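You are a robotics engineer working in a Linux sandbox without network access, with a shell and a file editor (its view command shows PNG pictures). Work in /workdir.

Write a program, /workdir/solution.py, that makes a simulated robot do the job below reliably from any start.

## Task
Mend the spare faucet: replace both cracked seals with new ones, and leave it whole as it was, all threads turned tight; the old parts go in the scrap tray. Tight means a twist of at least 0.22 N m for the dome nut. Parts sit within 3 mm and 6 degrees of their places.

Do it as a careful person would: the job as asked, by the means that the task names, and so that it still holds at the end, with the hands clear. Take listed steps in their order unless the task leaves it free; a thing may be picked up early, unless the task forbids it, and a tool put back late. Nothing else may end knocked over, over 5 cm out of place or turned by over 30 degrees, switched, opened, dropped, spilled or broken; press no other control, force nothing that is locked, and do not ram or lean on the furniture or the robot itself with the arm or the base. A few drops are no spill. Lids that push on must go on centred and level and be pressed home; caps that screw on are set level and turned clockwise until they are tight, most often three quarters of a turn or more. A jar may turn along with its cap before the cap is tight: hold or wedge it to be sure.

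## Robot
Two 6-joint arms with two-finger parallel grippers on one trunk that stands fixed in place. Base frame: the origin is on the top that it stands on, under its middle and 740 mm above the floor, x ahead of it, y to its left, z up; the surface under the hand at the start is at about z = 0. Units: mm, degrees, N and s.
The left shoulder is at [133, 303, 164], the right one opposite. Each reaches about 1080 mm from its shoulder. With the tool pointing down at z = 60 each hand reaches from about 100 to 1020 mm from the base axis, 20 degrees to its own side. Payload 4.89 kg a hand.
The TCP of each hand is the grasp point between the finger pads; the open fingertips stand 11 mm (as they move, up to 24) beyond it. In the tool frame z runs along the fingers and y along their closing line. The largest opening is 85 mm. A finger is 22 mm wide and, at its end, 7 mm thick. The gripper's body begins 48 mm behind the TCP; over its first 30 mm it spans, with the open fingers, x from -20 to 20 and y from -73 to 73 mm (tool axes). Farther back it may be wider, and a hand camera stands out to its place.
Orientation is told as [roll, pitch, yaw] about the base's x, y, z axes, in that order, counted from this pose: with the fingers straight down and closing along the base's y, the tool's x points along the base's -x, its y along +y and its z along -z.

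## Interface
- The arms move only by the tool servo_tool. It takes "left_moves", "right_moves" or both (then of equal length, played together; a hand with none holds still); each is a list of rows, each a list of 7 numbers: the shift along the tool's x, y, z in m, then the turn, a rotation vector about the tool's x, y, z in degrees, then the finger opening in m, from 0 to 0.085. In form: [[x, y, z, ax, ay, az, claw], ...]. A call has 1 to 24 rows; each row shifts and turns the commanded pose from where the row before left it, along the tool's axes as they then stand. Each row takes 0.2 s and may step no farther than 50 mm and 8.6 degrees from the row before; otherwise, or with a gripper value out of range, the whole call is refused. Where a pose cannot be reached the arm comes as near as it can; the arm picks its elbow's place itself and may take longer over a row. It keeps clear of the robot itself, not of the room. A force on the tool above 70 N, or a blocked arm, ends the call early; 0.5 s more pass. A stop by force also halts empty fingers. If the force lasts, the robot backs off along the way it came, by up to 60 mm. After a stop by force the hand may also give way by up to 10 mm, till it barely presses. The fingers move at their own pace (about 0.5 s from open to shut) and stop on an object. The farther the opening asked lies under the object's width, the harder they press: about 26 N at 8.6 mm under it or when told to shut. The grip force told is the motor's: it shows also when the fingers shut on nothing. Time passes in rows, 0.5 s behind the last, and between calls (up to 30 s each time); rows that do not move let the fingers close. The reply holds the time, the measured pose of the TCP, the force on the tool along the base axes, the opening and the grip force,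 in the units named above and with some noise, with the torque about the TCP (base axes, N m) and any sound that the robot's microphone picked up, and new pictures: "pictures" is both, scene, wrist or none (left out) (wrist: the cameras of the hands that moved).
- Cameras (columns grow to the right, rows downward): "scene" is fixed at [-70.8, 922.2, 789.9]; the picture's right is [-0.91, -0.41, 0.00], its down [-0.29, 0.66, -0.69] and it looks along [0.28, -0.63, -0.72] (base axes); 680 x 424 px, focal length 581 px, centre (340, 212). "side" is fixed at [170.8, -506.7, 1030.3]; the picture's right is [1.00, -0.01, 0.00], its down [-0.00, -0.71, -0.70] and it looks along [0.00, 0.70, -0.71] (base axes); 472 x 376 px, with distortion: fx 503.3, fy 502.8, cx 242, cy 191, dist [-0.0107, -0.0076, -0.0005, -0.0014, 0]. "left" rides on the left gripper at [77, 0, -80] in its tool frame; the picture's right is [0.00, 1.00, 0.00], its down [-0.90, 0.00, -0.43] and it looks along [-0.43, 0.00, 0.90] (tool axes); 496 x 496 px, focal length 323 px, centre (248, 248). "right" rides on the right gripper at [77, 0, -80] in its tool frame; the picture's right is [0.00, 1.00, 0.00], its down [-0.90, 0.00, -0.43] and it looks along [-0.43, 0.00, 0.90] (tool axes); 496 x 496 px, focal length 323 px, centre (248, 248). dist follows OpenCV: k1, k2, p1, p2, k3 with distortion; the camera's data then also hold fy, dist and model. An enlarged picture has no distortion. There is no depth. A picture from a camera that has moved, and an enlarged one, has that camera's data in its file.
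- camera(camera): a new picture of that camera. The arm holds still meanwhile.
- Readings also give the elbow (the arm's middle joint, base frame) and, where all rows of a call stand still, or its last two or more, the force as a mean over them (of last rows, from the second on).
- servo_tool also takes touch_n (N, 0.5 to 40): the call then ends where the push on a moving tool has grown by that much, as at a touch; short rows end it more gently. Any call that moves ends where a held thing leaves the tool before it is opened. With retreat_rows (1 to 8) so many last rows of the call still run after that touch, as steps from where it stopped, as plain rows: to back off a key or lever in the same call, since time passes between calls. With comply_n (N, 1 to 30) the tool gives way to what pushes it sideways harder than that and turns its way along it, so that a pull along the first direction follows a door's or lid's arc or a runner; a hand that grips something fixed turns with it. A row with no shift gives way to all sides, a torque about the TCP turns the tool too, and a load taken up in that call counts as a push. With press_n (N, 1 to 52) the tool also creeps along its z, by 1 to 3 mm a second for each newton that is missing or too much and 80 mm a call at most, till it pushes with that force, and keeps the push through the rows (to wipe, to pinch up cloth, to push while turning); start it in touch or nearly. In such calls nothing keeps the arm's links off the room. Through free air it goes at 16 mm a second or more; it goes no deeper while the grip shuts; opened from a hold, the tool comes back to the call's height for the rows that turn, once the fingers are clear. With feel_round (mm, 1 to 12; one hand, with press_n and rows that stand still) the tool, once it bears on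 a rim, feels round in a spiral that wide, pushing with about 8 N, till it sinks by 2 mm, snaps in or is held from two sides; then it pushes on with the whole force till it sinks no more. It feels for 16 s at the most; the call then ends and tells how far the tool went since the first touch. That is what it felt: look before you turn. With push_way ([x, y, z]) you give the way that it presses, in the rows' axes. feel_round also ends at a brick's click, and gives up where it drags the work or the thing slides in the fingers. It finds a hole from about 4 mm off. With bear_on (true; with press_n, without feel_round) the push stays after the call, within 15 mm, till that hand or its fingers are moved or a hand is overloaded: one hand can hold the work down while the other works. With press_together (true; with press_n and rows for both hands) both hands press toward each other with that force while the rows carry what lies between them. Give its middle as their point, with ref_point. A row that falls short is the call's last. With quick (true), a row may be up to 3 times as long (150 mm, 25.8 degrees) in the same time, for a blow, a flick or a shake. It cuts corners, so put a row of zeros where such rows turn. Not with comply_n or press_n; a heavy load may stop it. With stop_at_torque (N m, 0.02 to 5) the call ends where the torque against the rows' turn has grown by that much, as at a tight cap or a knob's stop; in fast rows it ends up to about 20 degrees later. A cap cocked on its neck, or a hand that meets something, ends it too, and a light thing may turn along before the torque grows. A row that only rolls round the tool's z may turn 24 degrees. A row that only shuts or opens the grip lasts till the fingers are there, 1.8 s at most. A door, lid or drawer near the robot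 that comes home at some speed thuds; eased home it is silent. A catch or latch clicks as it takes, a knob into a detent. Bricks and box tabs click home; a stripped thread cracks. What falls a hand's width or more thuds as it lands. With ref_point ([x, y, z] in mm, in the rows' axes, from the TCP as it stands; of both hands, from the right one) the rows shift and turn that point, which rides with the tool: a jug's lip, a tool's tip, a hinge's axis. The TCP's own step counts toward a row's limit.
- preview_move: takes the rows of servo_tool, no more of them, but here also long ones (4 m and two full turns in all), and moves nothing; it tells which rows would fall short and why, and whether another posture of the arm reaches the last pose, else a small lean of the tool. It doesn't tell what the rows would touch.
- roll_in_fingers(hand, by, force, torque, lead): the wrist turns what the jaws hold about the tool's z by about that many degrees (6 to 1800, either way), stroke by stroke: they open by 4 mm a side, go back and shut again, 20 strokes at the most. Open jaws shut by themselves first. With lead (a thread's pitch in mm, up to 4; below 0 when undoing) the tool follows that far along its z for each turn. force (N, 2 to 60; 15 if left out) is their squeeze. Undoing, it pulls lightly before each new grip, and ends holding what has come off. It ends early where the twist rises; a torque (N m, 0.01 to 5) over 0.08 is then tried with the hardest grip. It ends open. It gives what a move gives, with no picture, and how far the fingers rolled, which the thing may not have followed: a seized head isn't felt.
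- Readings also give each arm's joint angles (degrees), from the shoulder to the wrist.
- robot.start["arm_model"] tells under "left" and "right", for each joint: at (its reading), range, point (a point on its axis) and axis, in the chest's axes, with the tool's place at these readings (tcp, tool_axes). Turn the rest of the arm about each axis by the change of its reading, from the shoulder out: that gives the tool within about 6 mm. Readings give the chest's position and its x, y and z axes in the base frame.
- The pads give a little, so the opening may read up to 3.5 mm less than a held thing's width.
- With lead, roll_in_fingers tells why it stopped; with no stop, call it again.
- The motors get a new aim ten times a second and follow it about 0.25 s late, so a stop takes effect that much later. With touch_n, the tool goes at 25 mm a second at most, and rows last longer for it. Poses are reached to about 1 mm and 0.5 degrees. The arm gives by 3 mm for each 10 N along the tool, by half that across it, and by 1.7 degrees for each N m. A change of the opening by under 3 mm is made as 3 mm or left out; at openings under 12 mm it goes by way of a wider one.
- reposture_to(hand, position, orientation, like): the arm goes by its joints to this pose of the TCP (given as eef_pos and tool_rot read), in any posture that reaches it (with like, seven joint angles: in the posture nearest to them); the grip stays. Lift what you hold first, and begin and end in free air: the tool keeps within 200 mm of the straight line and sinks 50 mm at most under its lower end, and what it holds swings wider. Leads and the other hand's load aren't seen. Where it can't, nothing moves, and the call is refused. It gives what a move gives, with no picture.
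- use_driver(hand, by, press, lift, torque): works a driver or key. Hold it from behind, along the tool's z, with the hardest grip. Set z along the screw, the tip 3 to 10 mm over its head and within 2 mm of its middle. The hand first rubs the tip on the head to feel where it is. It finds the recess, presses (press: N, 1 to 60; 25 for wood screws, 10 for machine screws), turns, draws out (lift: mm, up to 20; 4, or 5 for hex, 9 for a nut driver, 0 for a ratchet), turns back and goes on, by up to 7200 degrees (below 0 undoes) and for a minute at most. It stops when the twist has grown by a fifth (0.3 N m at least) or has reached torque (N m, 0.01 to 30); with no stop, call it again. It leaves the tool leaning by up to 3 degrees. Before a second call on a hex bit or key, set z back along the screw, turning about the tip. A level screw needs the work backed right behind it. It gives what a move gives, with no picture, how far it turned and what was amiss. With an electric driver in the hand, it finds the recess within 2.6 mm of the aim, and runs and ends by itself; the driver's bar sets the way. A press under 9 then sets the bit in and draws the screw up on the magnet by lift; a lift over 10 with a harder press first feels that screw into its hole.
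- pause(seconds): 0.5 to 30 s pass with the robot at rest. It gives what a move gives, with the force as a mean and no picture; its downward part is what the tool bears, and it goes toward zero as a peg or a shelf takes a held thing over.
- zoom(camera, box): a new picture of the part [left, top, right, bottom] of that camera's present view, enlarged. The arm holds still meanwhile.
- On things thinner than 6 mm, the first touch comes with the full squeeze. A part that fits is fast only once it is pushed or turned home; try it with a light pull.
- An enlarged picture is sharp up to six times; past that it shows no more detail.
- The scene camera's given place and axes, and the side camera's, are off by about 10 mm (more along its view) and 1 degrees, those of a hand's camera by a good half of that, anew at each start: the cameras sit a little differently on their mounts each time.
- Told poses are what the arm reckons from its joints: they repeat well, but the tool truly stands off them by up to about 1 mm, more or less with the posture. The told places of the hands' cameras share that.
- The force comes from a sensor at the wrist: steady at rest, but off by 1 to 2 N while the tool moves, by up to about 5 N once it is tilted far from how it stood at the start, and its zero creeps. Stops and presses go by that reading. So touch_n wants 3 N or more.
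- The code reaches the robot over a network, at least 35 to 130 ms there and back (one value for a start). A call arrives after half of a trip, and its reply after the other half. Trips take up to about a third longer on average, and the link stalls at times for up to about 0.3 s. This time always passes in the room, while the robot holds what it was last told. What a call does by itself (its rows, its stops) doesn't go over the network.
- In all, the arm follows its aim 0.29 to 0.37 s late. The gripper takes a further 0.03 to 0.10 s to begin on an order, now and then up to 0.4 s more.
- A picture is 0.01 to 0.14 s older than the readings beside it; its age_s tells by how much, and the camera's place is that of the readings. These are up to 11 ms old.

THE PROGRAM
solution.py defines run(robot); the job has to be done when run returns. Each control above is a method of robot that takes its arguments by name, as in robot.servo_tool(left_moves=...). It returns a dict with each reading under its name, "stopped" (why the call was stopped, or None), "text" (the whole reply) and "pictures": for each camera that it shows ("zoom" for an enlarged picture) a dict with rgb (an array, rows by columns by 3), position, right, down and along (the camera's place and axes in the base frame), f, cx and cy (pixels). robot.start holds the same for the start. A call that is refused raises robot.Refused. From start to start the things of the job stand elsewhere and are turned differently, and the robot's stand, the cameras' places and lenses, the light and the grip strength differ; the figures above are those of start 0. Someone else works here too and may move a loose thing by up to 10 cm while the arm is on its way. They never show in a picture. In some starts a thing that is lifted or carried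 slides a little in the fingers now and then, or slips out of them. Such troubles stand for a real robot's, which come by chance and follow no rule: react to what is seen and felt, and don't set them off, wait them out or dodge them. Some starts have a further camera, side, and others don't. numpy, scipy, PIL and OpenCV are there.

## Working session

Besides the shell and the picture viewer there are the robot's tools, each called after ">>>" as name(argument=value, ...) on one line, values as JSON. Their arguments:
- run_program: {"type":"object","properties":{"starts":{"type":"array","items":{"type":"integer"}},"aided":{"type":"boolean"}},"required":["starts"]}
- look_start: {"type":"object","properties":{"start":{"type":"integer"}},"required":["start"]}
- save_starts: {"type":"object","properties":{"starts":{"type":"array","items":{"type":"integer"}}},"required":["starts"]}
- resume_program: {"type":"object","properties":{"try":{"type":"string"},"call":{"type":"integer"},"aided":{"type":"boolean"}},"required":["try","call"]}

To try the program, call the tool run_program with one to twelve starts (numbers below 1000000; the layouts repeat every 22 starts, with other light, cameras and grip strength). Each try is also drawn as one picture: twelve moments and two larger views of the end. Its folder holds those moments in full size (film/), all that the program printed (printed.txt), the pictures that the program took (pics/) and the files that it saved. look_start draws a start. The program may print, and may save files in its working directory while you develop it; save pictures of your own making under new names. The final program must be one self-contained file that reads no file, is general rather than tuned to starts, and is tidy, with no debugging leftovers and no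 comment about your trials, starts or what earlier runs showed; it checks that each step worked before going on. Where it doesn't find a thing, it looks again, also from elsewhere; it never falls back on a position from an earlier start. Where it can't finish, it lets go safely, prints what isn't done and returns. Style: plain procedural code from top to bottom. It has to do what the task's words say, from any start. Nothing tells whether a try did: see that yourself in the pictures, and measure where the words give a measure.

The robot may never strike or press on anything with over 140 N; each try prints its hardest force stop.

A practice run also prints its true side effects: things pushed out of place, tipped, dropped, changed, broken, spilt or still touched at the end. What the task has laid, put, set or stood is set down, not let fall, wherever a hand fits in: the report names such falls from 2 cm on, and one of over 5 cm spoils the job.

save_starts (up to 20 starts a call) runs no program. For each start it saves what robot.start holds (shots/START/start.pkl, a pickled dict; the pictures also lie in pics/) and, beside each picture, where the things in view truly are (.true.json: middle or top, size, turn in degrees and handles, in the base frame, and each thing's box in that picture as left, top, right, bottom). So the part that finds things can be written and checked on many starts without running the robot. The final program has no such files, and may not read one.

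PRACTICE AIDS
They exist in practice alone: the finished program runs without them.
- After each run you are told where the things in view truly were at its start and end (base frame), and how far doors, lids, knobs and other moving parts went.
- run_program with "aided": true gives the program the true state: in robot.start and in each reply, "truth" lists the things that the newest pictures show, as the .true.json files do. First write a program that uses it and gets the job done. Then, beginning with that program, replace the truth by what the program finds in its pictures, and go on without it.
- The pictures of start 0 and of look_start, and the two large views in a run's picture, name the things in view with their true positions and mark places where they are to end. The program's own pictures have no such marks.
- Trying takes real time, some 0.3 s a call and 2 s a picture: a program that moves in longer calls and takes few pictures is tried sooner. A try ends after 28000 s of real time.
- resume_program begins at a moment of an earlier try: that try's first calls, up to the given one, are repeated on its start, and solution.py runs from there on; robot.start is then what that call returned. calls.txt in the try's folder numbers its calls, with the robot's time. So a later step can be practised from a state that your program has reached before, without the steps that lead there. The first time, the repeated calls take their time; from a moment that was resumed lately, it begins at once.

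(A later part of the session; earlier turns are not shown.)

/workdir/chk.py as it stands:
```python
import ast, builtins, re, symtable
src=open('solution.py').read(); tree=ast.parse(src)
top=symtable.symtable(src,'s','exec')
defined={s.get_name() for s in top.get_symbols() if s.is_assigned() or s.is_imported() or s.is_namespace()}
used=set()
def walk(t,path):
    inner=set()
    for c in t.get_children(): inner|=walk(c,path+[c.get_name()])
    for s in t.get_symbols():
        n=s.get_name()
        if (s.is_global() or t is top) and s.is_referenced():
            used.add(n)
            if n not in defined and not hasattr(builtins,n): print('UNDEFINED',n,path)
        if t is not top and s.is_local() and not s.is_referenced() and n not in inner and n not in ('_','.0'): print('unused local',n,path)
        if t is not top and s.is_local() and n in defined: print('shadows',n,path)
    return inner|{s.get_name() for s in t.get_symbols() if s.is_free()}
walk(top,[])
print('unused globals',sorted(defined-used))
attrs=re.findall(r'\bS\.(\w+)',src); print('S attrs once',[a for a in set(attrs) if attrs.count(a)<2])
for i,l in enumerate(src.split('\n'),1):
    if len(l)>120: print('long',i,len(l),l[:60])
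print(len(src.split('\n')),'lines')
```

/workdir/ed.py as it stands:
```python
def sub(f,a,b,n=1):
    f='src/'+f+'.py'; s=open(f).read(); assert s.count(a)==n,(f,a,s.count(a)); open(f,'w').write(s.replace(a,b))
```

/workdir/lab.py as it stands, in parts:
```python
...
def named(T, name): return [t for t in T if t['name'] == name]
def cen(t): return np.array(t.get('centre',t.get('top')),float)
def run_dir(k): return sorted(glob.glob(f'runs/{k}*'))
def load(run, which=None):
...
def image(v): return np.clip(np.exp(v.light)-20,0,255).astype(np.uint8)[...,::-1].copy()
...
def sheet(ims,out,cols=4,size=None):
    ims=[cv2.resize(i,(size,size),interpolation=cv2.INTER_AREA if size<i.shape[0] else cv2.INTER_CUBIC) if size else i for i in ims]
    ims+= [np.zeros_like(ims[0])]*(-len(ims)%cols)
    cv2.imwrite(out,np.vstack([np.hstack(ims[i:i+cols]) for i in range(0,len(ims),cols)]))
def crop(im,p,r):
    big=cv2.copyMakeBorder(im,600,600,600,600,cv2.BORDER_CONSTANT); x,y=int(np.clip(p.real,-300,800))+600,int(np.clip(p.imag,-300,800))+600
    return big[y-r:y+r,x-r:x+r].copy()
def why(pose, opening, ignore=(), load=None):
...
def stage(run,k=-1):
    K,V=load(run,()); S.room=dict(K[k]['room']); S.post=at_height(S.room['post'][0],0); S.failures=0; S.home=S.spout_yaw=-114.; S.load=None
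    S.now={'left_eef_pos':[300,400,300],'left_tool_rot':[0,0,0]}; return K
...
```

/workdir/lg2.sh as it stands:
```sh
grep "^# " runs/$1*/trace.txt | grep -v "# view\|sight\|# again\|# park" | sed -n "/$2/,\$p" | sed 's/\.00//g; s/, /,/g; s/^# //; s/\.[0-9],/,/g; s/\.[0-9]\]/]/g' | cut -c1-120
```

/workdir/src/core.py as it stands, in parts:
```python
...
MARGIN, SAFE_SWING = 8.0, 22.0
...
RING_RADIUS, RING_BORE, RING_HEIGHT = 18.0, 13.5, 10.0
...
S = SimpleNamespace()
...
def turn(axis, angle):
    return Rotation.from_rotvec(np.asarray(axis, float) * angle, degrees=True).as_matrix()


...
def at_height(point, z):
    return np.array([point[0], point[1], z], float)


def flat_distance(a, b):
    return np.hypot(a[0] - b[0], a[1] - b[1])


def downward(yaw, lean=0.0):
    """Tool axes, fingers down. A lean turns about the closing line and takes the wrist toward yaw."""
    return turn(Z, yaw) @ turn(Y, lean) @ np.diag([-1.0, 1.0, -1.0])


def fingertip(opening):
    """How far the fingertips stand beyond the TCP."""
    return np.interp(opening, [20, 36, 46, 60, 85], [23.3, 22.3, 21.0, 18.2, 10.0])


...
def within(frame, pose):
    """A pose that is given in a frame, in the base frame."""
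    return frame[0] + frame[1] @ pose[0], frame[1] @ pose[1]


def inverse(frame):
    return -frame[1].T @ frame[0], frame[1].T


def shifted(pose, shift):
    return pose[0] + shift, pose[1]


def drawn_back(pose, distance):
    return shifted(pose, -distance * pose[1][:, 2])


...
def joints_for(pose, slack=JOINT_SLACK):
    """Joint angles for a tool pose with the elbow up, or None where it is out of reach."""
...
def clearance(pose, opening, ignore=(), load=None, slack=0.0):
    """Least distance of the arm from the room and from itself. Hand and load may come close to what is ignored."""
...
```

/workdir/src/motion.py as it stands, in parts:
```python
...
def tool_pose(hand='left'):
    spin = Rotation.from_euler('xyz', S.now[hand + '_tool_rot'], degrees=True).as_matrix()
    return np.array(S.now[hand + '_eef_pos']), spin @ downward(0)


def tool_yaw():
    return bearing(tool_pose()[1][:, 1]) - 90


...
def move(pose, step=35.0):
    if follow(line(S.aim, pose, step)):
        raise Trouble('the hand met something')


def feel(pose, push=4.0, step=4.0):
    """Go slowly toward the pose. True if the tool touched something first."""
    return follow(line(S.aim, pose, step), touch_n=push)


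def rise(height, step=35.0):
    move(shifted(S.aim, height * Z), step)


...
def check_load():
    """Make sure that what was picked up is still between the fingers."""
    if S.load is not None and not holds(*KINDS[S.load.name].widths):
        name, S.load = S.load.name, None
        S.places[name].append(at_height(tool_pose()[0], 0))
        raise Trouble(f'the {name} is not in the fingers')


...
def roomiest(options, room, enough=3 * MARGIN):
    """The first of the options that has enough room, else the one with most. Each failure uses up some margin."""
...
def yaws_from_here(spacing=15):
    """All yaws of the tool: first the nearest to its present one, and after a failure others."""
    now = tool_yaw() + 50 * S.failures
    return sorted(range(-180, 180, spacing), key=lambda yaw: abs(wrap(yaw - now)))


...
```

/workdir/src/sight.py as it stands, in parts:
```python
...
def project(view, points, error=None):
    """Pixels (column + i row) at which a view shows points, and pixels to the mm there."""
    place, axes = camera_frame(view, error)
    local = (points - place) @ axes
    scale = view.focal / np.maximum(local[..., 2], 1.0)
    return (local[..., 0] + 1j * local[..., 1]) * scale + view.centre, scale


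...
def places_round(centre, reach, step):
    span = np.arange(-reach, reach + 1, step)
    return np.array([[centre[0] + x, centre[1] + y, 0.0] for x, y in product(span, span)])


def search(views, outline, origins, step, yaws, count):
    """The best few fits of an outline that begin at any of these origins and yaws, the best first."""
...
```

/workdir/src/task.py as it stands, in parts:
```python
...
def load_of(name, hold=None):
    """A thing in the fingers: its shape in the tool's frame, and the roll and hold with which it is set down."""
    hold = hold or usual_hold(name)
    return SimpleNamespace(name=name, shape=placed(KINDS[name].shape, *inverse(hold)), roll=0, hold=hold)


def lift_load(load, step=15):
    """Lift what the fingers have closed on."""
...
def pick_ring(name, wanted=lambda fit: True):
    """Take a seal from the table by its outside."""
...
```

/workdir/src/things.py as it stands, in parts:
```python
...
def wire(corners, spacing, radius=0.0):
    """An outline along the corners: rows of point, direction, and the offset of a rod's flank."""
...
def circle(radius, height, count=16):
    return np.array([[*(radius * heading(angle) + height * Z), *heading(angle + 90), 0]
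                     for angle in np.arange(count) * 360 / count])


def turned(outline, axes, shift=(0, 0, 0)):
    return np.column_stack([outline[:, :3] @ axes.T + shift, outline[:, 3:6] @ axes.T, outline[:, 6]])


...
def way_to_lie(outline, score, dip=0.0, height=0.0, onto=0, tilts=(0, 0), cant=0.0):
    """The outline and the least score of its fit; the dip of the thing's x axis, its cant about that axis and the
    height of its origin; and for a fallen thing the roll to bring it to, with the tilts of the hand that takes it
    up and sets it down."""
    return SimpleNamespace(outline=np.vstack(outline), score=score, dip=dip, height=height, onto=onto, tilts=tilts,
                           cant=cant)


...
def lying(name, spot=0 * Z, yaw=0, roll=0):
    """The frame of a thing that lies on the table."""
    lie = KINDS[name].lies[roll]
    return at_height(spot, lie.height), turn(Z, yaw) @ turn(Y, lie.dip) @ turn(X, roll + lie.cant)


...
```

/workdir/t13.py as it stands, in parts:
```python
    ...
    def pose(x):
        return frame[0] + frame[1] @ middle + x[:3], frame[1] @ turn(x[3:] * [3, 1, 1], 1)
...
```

```bash
cd /workdir; for s in 170 173; do echo "--- $s"; sh lg2.sh 085_start$s GREMLIN | grep -v "probe\|wedge\|post\|stroke" | head -44; done; grep -h GREMLIN runs/085*/trace.txt | cut -c10- | tr '\n' ';'
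```

```text
--- 170
GREMLIN spout [430,722,110]
TROUBLE the spout is not in the fingers [430,722,111]
== take the spout off 1 347.60
spout [-65,2] 56 0.22
fallen [0.25,[240,525,55],[-89,10,-91]] [TRUE,[448,719,28],-5,12]
located spout [370,724,0] 355.90 0 0.52 [TRUE,[448,719,28],-5,12]
== scrap the lower cracked seal 0 399
located tray [181,220,0] 164.74 0 0.86 [TRUE,[181,221,4],165,None]
in tray [[201,208,0]]
tray lean 12
laid at -0.37
== fit the lower new seal 0 447.10
located new seal [322,190,0] 0 0 0.72 [TRUE,[323,191,5],120,0]
table at -1.07 lean 0
slid to 0.90
let go at 2.90 34.80
stack 55.76
== put the spout on 0 486.90
located spout [370,724,0] 355.95 0 0.56 [TRUE,[448,719,28],-5,12]
GREMLIN spout [346,577,185]
TROUBLE the spout is not in the fingers [346,577,185]
== put the spout on 1 526.60
spout [-68,18] 50 0.23
fallen [0.26,[493,561,25],[116,-10,-105]] [TRUE,[430,627,17],-19,94]
TROUBLE the spout is nowhere to be seen [99,102,303]
== put the spout on 2 1025.20
spout [-64,18] 50 0.20
fallen [0.24,[240,516,84],[89,16,97]] [TRUE,[430,627,17],-19,94]
--- 173
GREMLIN old seal [341,415,133]
TROUBLE the old seal is not in the fingers [341,415,134]
== scrap the upper cracked seal 1 289.10
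stack 93.46
located tray [140,180,0] 89.03 0 0.61 [TRUE,[141,181,4],89,None]
in tray []
TROUBLE the old seal is nowhere to be seen [99,27,264]
== scrap the upper cracked seal 2 435
stack 93.86
located tray [140,180,0] 268.67 0 0.69 [TRUE,[141,181,4],89,None]
in tray []
TROUBLE the old seal is nowhere to be seen [64,254,323]
== scrap the upper cracked seal 3 591.40
stack 93.86
located tray [140,180,0] 89.28 0 0.64 [TRUE,[141,181,4],89,None]
in tray []
located old seal [200,619,0] 0 0 0.37 [TRUE,[339,415,17],-35,90]
TROUBLE there is no room for the hand [206,619,230]
== scrap the upper cracked seal 4 658.70
stack 93.96
located tray [141,180,0] 88.66 0 0.56 [TRUE,[141,181,4],89,None]
in tray []
 old seal [167.3, 223.9, 86.0]; nut [255.3, 518.7, 182.6]; new seal [242.5, 280.9, 138.1]; old seal [243.8, 328.9, 108.8]; spout [265.8, 591.1, 194.0]; spout [494.4, 832.2, 160.9]; spout [416.5, 695.5, 136.3]; spout [346.1, 579.0, 175.1]; spout [381.3, 766.6, 147.7]; spout [258.6, 570.5, 188.1]; new seal [307.9, 362.7, 127.5]; nut [376.6, 569.0, 116.2]; spout [430.8, 722.6, 110.9]; spout [346.5, 577.7, 185.7]; spout [362.6, 746.0, 162.1]; spout [245.0, 876.1, 105.5]; old seal [298.0, 495.9, 140.0]; spout [269.3, 593.2, 192.9]; old seal [341.5, 415.4, 133.2];
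```

```bash
cd /workdir; cat > t25.py <<'E'
exec(open('lab.py').read())
ims=[]
for run,name,place in (('164','cracked seal',(241,353,6)),('168','seal',(310,369,20)),('173','cracked seal',(339,415,17))):
    run='runs/085_start'+run; K,V=load(run,())
    c=[]
    for i,k in enumerate(K):
        T=[t for t in named(k['truth'],name) if np.linalg.norm(cen(t)-place)<4]
        if T:
            d=np.array(place)-k['picture']['position']; a=d@k['picture']['along']/np.linalg.norm(d)
            if a>0.85: c.append((np.linalg.norm(d),i))
    idx=[i for _,i in sorted(c)[:4]]; print(run,idx,len(c))
    K,V=load(run,idx)
    for i in idx: ims.append(crop(image(V[i]),project(V[i],np.array(place,float))[0],100))
sheet(ims,'o.png',4,300)
E
python t25.py; grep "sight old seal" runs/085_start173/trace.txt | grep "\[3[34][0-9].00, 4[012][0-9].00\]" | cut -c1-200 | head -8
```

```text
runs/085_start164 [42, 33, 32, 45] 30
runs/085_start168 [27, 35, 34, 37] 16
runs/085_start173 [100, 59, 90, 29] 57
#   sight old seal [[[336.00, 410.00], 146, 90, 0.39, 1, 1], [[341.00, 418.00], 146, 90, 0.26, 0, 1], [[347.00, 427.00], 326, 90, 0.26, 1, 1]]
#   sight old seal [[[338.00, 412.00], 0, 0, 0.49, 1, 1], [[226.00, 425.00], 220, 90, 0.49, 0, 1], [[335.00, 410.00], 143, 90, 0.48, 1, 1]]
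#   sight old seal [[[335.00, 410.00], 144, 90, 0.37, 1, 1], [[341.00, 419.00], 145, 90, 0.25, 0, 1], [[347.00, 428.00], 325, 90, 0.25, 1, 1]]
#   sight old seal [[[258.00, 300.00], 0, 0, 0.69, 0, 1], [[347.00, 426.00], 327, 90, 0.60, 1, 1], [[341.00, 417.00], 148, 90, 0.60, 0, 1]]
#   sight old seal [[[306.00, 519.00], 266, 90, 0.49, 0, 0], [[306.00, 520.00], 266, 90, 0.49, 0, 0], [[335.00, 410.00], 143, 90, 0.42, 1, 1]]
#   sight old seal [[[259.00, 300.00], 0, 0, 0.60, 0, 1], [[272.00, 291.00], 236, 90, 0.46, 0, 1], [[336.00, 409.00], 146, 90, 0.42, 1, 1]]
#   sight old seal [[[259.00, 301.00], 0, 0, 0.81, 0, 1], [[342.00, 417.00], 146, 90, 0.53, 0, 1], [[225.00, 422.00], 256, 90, 0.50, 0, 1]]
#   sight old seal [[[207.00, 427.00], 0, 0, 0.52, 0, 1], [[332.00, 412.00], 140, 90, 0.48, 1, 1], [[346.00, 426.00], 324, 90, 0.46, 1, 1]]
```

View /workdir/o.png

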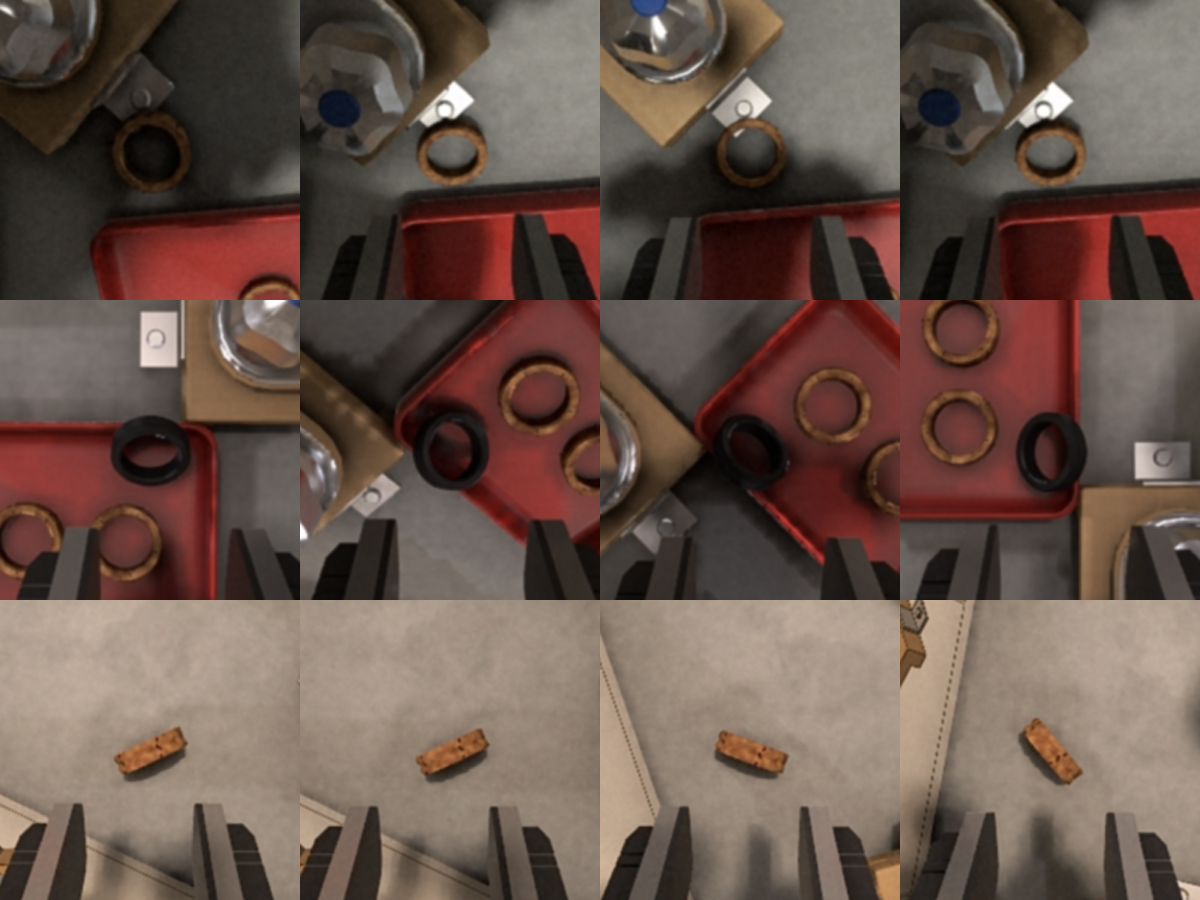

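```bash
cd /workdir; grep -A14 -m1 "^# in tray" <(sed -n '/GREMLIN/,$p' runs/085_start173/trace.txt | grep "^# ") | sed 's/\.00//g' | cut -c1-170; cat > t26.py <<'E'
exec(open('lab.py').read())
for run,place in (('164',(240,353,0)),('168',(308,371,0)),('166',(120,321,0))):
    K=stage('runs/085_start'+run); print(run)
    for lean in (0,15,25,35,45):
        res=[]
        for yaw in range(-180,180,10):
            for sg in (1,-1):
                ax=downward(yaw,sg*lean); p=(at_height(place,5)-(fingertip(30)-5)*ax[:,2],ax)
                c=[(clearance(shifted(p,u*Z),48),u) for u in (0,50,80)]
                res.append((round(min(c)[0]),yaw,sg*lean,min(c)[1],why(shifted(p,min(c)[1]*Z),48)))
        print('  ',max(res,key=lambda r:r[0]))
S.now={'left_eef_pos':[124.1,309.5,39.9],'left_tool_rot':[-0.3,45,-75]}
p=tool_pose()
for d in (-15,0,20,40): print(d,why(shifted(p,d*Z),24),joints_for(shifted(p,d*Z)))
for d in (20,40,60): print('back',d,why(drawn_back(p,d),24),joints_for(drawn_back(p,d)))
E
python t26.py; grep -m2 "meet the robot" runs/085_start166/trace.txt | cut -c100-400; grep -h "meet the robot" runs/0[78]*/trace.txt | wc -l;  grep -l "meet the robot" runs/0[678]*/trace.txt
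```

```text
# in tray []
# view 22 [316.8, 439.6, 234.4]
#   sight old seal [[[259, 300], 0, 0, 0.80, 0, 1], [[375, 544], 87, 90, 0.48, 0, 0], [[379, 523], 79, 90, 0.46, 0, 0]]
# view 23 [326.5, 450.5, 162.8]
# view 24 [346.8, 376.3, 161.0]
#   sight old seal [[[336, 410], 146, 90, 0.39, 1, 1], [[341, 418], 146, 90, 0.26, 0, 1], [[347, 427], 326, 90, 0.26, 1, 1]]
# view 25 [354.6, 367.0, 323.3]
#   sight old seal [[[259, 299], 0, 0, 0.82, 0, 1], [[208, 426], 0, 0, 0.79, 0, 1], [[137, 242], 18, 90, 0.59, 0, 1]]
# view 26 [310.7, 530.1, 305.6]
#   sight old seal [[[207, 427], 0, 0, 0.63, 0, 1], [[292, 193], 268, 90, 0.60, 0, 1], [[292, 196], 267, 90, 0.60, 0, 1]]
# view 27 [507.6, 422.6, 323.4]
#   sight old seal [[[306, 245], 214, 90, 0.46, 0, 1], [[304, 244], 214, 90, 0.46, 0, 1], [[281, 229], 213, 90, 0.44, 0, 1]]
# view 28 [407.8, 598.2, 324.2]
#   sight old seal [[[338, 412], 0, 0, 0.49, 1, 1], [[226, 425], 220, 90, 0.49, 0, 1], [[335, 410], 143, 90, 0.48, 1, 1]]
# view 29 [328.2, 446.5, 150.4]
164
   (-100, -180, 0, 0, 'noIK')
   (-14, -30, 15, 0, ([('faucet/hand', -14), ('tray/hand', -9), ('self', 19)], -8))
   (-11, -70, 25, 0, ([('tray/hand', -11), ('faucet/hand', -8), ('table', 42)], 9))
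   (-11, -90, 35, 0, ([('tray/hand', -11), ('faucet/hand', -1), ('table', 36)], 22))
   (-10, -100, 45, 0, ([('tray/hand', -10), ('faucet/hand', -4), ('table', 29)], 31))
168
   (-100, -180, 0, 0, ([('tray/hand', -9), ('faucet/hand', -4), ('table', 48)], -21))
   (-6, -50, 15, 0, ([('tray/hand', -6), ('faucet/hand', -4), ('table', 46)], -7))
   (-6, -50, 25, 0, ([('tray/hand', -6), ('faucet/hand', -3), ('table', 42)], 0))
   (-6, -60, 35, 0, ([('faucet/hand', -6), ('tray/hand', -4), ('table', 36)], 8))
   (-6, -60, 45, 0, ([('faucet/hand', -6), ('tray/hand', -5), ('table', 29)], 12))
166
   (-100, -180, 0, 0, 'noIK')
   (-100, -180, 15, 0, 'noIK')
   (-100, -180, 25, 0, 'noIK')
   (7, 110, -35, 80, ([('self', 7), ('faucet/hand', 96), ('table', 103)], 35))
   (15, -70, 45, 0, ([('self', 15), ('table', 29), ('faucet/hand', 63)], 39))
-15 ([('self', 13), ('table', 37), ('faucet/hand', 76)], 41) [ 41.4  -3.9 150.4 106.6 112.7 -25.1]
0 ([('self', 13), ('table', 52), ('faucet/hand', 80)], 41) [ 41.4  -7.2 149.4 102.3 112.7 -25.1]
20 ([('self', 15), ('table', 72), ('faucet/hand', 86)], 41) [ 41.4 -11.1 147.8  96.7 112.7 -25.1]
40 ([('self', 13), ('table', 92), ('faucet/hand', 94)], 41) [ 41.4 -14.5 146.   91.5 112.7 -25.1]
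back 20 ([('self', 29), ('table', 66), ('faucet/hand', 88)], 43) [ 43.   -7.4 146.2  98.3 111.7 -23.8]
back 40 ([('self', 41), ('table', 80), ('tray/hand', 99)], 44) [ 44.5  -7.4 143.   94.7 110.8 -22.6]
back 60 ([('self', 55), ('table', 94), ('tray/hand', 105)], 46) [ 45.8  -7.2 139.9  91.5 109.9 -21.5]
 q41.5 e[-0.2, 0.3, -35.8]   | left hand out of reach, approached as far as the arm can: row 2 (row 2: the arm would meet the robot's body; short by 17.0 mm and 0.0 degrees)
 q41.5 e[0.0, 0.0, -116.5] {'touch_n': 25}  | left hand out of reach, approached as far as the arm can: row 1 (row 1: the arm would meet the robot's body; short by 5.0 mm and 0.0 degrees)
21
runs/077_start147/trace.txt
runs/082_start148/trace.txt
runs/085_start166/trace.txt
```

```bash
cd /workdir; cat > t27.py <<'E'
exec(open('lab.py').read())
rims = [circle(radius, height) for radius in (RING_RADIUS, RING_BORE) for height in (1, RING_HEIGHT)]
A=np.vstack(rims)
B=np.vstack([circle(17.5,0,24)[1:12],circle(17.5,RING_HEIGHT,24)[1:12],wire([1.5*Z,8.5*Z],1.7,RING_RADIUS)])
C=np.vstack([circle(17,0.3,20),circle(17,9.7,20),wire([1.5*Z,8.5*Z],1.2,RING_RADIUS)])
D=np.vstack([circle(16,0,24)[1:12],circle(16,RING_HEIGHT,24)[1:12],wire([1.5*Z,8.5*Z],1.4,RING_RADIUS)])
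foot,axes=lying('new seal',roll=90)
t0=time.time()
for run in sorted(r for p in ('06','07','08') for r in run_dir(p)):
    if not os.path.exists(run+'/views.pkl'): continue
    K=pickle.load(open(run+'/views.pkl','rb')); c=[]
    for i,k in enumerate(K):
        for t in k['truth']:
            if t['name'] in('seal','cracked seal') and 80<t.get('tilt',0)<100 and cen(t)[2]<20:
                d=cen(t)-k['picture']['position']; a=d@k['picture']['along']/np.linalg.norm(d)
                if a>0.85: c.append((i,t,np.linalg.norm(d)))
    if not c: continue
    c=[x for x in c if x[2]<300][:4]+[x for x in c if x[2]>=300][:3]
    K,V=load(run,[x[0] for x in c])
    for i,t,d in c:
        out=[]
        for O in (A,B,C,D):
            o=turned(O,axes,foot); org=at_height(cen(t),0)
            f=search([V[i]],o,places_round(org,24,4),4,np.arange(0,360,15),1)
            if not f: out.append(None); continue
            f=f[0]; mid=f.origin+turn(Z,f.yaw)@axes@(5*Z)
            out.append('%.2f/%2d'%(f.score,round(flat_distance(mid,org))))
        print(run[5:],t['name'][:4],i,round(d),out)
E
timeout 300 python t27.py
```

```text
071_start124 seal 31 265 ['0.36/ 1', '0.66/ 2', '0.59/ 1', '0.66/ 1']
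071_start124 seal 32 270 ['0.47/ 1', '0.76/ 2', '0.71/ 1', '0.76/ 1']
071_start124 seal 34 258 ['0.29/11', '0.25/17', '0.27/ 2', '0.24/16']
071_start124 seal 34 251 ['0.59/ 3', '0.71/ 1', '0.63/ 1', '0.79/ 1']
071_start124 seal 23 323 ['0.75/ 3', '0.80/ 1', '0.74/ 1', '0.87/ 1']
071_start124 seal 30 343 ['0.42/10', '0.65/ 2', '0.64/ 1', '0.69/ 1']
071_start124 seal 33 328 ['0.46/ 2', '0.67/ 2', '0.56/ 1', '0.72/ 2']
084_start155 seal 43 250 ['0.60/ 2', '0.73/ 1', '0.64/ 1', '0.81/ 1']
084_start155 seal 44 250 ['0.49/ 4', '0.56/ 2', '0.57/ 2', '0.60/ 2']
084_start155 seal 42 437 ['0.50/ 4', '0.64/ 4', '0.60/ 4', '0.69/ 4']
085_start173 crac 23 251 ['0.42/ 4', '0.60/ 1', '0.49/ 1', '0.67/ 1']
085_start173 crac 24 249 ['0.37/ 1', '0.50/ 1', '0.44/ 1', '0.48/ 1']
085_start173 crac 29 239 ['0.40/ 2', '0.61/ 1', '0.51/ 1', '0.69/ 1']
085_start173 crac 30 241 ['0.35/ 1', '0.52/ 1', '0.42/ 1', '0.49/ 1']
085_start173 crac 22 322 ['0.44/ 3', '0.59/ 1', '0.52/ 1', '0.66/ 1']
085_start173 crac 25 414 ['0.37/12', '0.42/ 2', '0.37/ 1', '0.46/ 1']
085_start173 crac 26 415 ['0.52/ 8', '0.63/ 1', '0.45/ 8', '0.64/ 1']
```

```bash
cd /workdir; cat > /tmp/e.py <<'E'
import sys,re; sys.path.insert(0,'/workdir')
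from ed import sub
sub('things','''    lies = {0: way_to_lie(rims, 0.32), 90: way_to_lie(rims, 0.4, 0, RING_RADIUS, 0, (30, -30))}
''','''    tread = [circle(RING_RADIUS - 1.5, height, 24)[1:12] for height in (0, RING_HEIGHT)]
    tread.append(wire([1.5 * Z, (RING_HEIGHT - 1.5) * Z], 1.4, RING_RADIUS))
    lies = {0: way_to_lie(rims, 0.32), 90: way_to_lie(tread, 0.42, 0, RING_RADIUS, 0, (30, -30))}
''')
sub('sight','''    """Whether these places lie on this job's part of the table, with nothing else that is known standing there."""
    others = [shape for other, shape in S.room.items() if other not in (name, 'tray')]
''','''    """Whether these places lie on this job's part of the table, with nothing known there that could be mistaken."""
    others = [shape for other, shape in S.room.items() if other not in (name, 'tray', 'nut')]
''')
sub('task','''    """Lift what the fingers have closed on."""''','''    """Lift what the fingers have closed on: straight up, or where that is tight the way the hand came."""''')
sub('task','''    rise(50, step)
    check_load()
''','''    ends = shifted(S.aim, 50 * Z), drawn_back(shifted(S.aim, 15 * Z), 40)
    move(max(ends, key=lambda pose: min(3 * MARGIN, clearance(pose, S.opening))), step)
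    check_load()
''')
sub('task','''    """A pose with room for the hand, in which the point 'reach' beyond the TCP is at this height over the place."""
    def room(pose):
        return min(clearance(shifted(pose, up * Z), opening, ignore) for up in (0, 50, 80))
    for lean in leans:
        axes = [downward(yaw, sign * lean) for yaw in yaws_from_here() for sign in ((1, -1) if lean else (1,))]
        poses = [(at_height(point, height) - reach * frame[:, 2], frame) for frame in axes]
        if lean == leans[-1] or max(map(room, poses)) > MARGIN:
            return roomiest(poses, room, 4 * MARGIN)
''','''    """A pose with room for the hand, in which the point 'reach' beyond the TCP is at this height over the place.
    Where there is none, the fingers may brush past the tray or the faucet."""
    def room(pose, passed=ignore):
        return min(clearance(shifted(pose, up * Z), opening, passed) for up in (0, 50, 80))
    tight = []
    for lean in leans:
        axes = [downward(yaw, sign * lean) for yaw in yaws_from_here() for sign in ((1, -1) if lean else (1,))]
        poses = [(at_height(point, height) - reach * frame[:, 2], frame) for frame in axes]
        if max(map(room, poses)) > MARGIN:
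            return roomiest(poses, room, 4 * MARGIN)
        tight += poses
    return roomiest(tight, lambda pose: min(room(pose) + 2 * MARGIN, room(pose, ('tray', 'faucet'))), MARGIN)
''')
sub('task','''    move(shifted(pose, 18 * Z), 25)
    if feel(shifted(pose, -6 * Z), 3, 2) and tool_pose()[0][2] > pose[0][2] + 4:
''','''    move(shifted(pose, 30 * Z), 25)
    touched = feel(shifted(pose, 14 * Z), 4, 4) or feel(shifted(pose, -6 * Z), 3, 2)
    if touched and tool_pose()[0][2] > pose[0][2] + 5:
''')
sub('task','''    lift_load(load_of(name, within(inverse(lying(name, fit.origin, tool_yaw())), S.aim)), 20)
''','''    lift_load(load_of(name, within(inverse(lying(name, fit.origin, tool_yaw())), S.aim)), 20)
    return fit
''')
sub('task','''    """A seal that only a leaning hand can reach is first carried to where there is more room."""
    for _ in range(3):
        pick_ring(name, wanted)
        if S.load.hold[1][2, 2] < -0.99:
            return
''','''    """A seal that only a leaning hand can reach, or that does not look flat, is first laid where there is room."""
    for moved in range(3):
        fit = pick_ring(name, wanted)
        if S.load.hold[1][2, 2] < -0.99 and (moved or fit.score > 0.5):
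            return
''')
E
python /tmp/e.py; grep -n "is_open" src/*.py | cut -c1-140; grep -h "^# located new seal" runs/08[45]*/trace.txt | sed 's/.*\] [0-9.-]* \([0-9]*\) \([0-9.]*\) .*/\1:\2/' | sort | tr '\n' ' '
```

```text
src/sight.py:201:def is_open(name, places):
src/sight.py:214:    origins = origins[is_open(name, origins)]
src/sight.py:225:    log('  sight', name, [(f.origin[:2].round().tolist(), round(float(f.yaw)), f.roll, round(float(f.score), 2), int(has_co
src/sight.py:227:            if fit.worth > 1 and has_colour_of(name, views, fit) and is_open(name, fit.middle[None])[0]]
0:0.37 0:0.37 0:0.38 0:0.39 0:0.41 0:0.53 0:0.58 0:0.60 0:0.65 0:0.65 0:0.66 0:0.66 0:0.67 0:0.67 0:0.67 0:0.68 0:0.68 0:0.68 0:0.68 0:0.68 0:0.69 0:0.69 0:0.70 0:0.71 0:0.71 0:0.72 0:0.72 0:0.72 0:0.73 0:0.73 0:0.74 0:0.74 0:0.74 0:0.74 0:0.74 0:0.75 0:0.75 0:0.75 0:0.75 0:0.75 0:0.76 0:0.76 0:0.76 0:0.76 0:0.76 0:0.76 0:0.77 0:0.77 0:0.77 0:0.77 0:0.77 0:0.78 0:0.78 0:0.79 0:0.79 0:0.80 0:0.80 0:0.80 0:0.80 0:0.80 0:0.80 0:0.81 0:0.81 0:0.82 0:0.82 0:0.82 0:0.82 0:0.83 0:0.83 0:0.84 90:0.49 
```

```bash
cd /workdir; cat > /tmp/e.py <<'E'
import sys,re; sys.path.insert(0,'/workdir')
from ed import sub
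sub('sight','''    others = [shape for other, shape in S.room.items() if other not in (name, 'tray', 'nut')]
    others = np.vstack(others + [[[*S.shoulder, 66]]])
''','''    harmless = (name, 'tray', 'nut') if name == 'spout' else (name, 'tray')
    others = np.vstack([shape for other, shape in S.room.items() if other not in harmless] + [[*S.shoulder, 66]])
''')
E
python /tmp/e.py; cat > t28.py <<'E'
exec(open('lab.py').read())
run='runs/083_start149'
K,V=load(run,(23,24,25,9,10))
S.post=at_height(S.room['post'][0],0)
ims=[]
for i in (23,24,25,10):
    v=V[i]; im=image(v)
    im=cv2.resize(im,None,fx=2,fy=2,interpolation=cv2.INTER_CUBIC)
    def poly(P,col):
        px=project(v,S.post+np.array(P,float))[0]*2+0.5+0.5j
        cv2.polylines(im,[np.column_stack([px.real,px.imag]).astype(np.int32)],True,col,1)
    poly([[-42,-135,20],[42,-135,20],[42,135,20],[-42,135,20]],(0,255,0))
    poly([[26*np.cos(a),100*np.sign(np.sin(a))+26*np.sin(a),34] for a in np.linspace(0.01,2*np.pi-0.01,40)],(0,0,255))
    ims.append(crop(im,project(v,S.post+30*Z)[0]*2,330)) if False else ims.append(im[120:820,150:850])
sheet(ims,'o.png',2)
E
python t28.py
```

```text
(no output)
```

View /workdir/o.png

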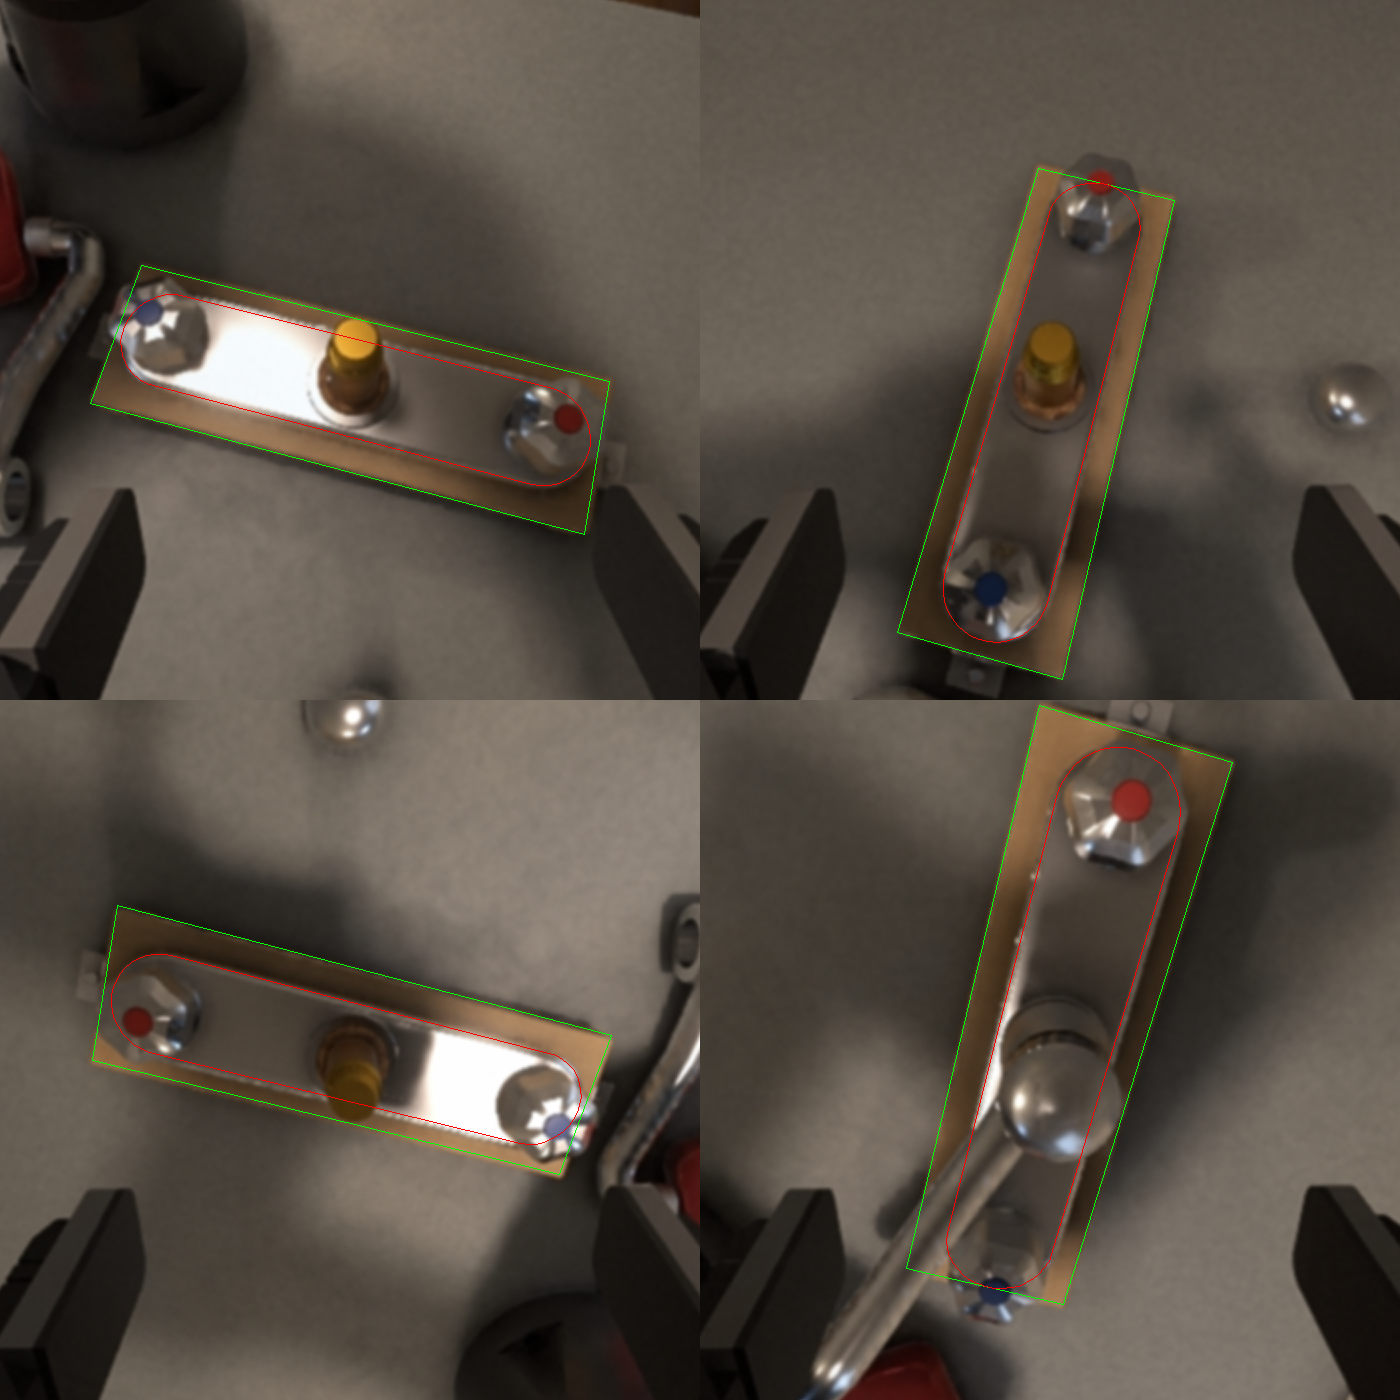

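```bash
cd /workdir; grep -n "lying(\|at_height(fit\|at_height(point, height)\|at_height(spot" src/*.py | grep -v "^src/exp" | cut -c1-190
```

```text
src/sight.py:183:    foot, axes = lying(name, fit.origin, fit.yaw, fit.roll)
src/sight.py:216:        foot, axes = lying(name, roll=roll)
src/task.py:64:        frame = lying(load.name, *option, load.roll)
src/task.py:78:    lay_down(within(lying(load.name, spot, yaw, load.roll), load.hold), 24)
src/task.py:106:        return within(lying(name, fit.origin, yaw, fit.roll), hold_on(name, side * tilt - fit.roll, flip, lean))
src/task.py:140:        poses = [(at_height(point, height) - reach * frame[:, 2], frame) for frame in axes]
src/task.py:374:        return min(clearance((at_height(fit.origin, height), downward(yaw)), 60, ('nut',))
src/task.py:378:    pose = within(lying('nut', fit.origin, first), usual_hold('nut'))
src/task.py:627:        frame = lying('spout', fit.origin, fit.yaw)
src/task.py:695:    lift_load(load_of(name, within(inverse(lying(name, fit.origin, tool_yaw())), S.aim)), 20)
src/things.py:87:def lying(name, spot=0 * Z, yaw=0, roll=0):
src/things.py:90:    return at_height(spot, lie.height), turn(Z, yaw) @ turn(Y, lie.dip) @ turn(X, roll + lie.cant)
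src/things.py:97:        S.room[name] = placed(KINDS[name].shape, *lying(name, spot, yaw, roll))
```

```bash
cd /workdir && ls && wc -l src/*.py && cat final.sh build.sh
```

```text
bexp.sh
build.sh
chk.py
e1.py
ed.py
exp.py
final.sh
lab.py
last.sh
lg.sh
lg2.sh
lib0.py
map.py
mont.py
o.png
off.py
old
old2
old3
pics
runs
shots
side_data.pkl
side_rows.pkl
solution.py
src
start0
t1.py
t10.py
t11.py
t12.py
t13.py
t14.py
t15.py
t16.py
t17.py
t18.py
t19.py
t2.py
t20.py
t21.py
t22.py
t23.py
t24.py
t25.py
t26.py
t27.py
t28.py
t3.py
t4.py
t5.py
t6.py
t7.py
t8.py
t9.py
t_kin.py
t_or.py
tl.sh
tr.py
trace.txt
vis.py
  222 src/core.py
   33 src/dev.py
   22 src/exp0.py
   18 src/exp1.py
   28 src/exp2.py
  203 src/motion.py
  410 src/sight.py
  872 src/task.py
  126 src/things.py
 1934 total
cat src/core.py src/things.py src/motion.py src/sight.py src/task.py | grep -v '# DEV$' > solution.py
python chk.py
cat src/core.py src/things.py src/motion.py src/sight.py src/dev.py src/task.py > solution.py
```

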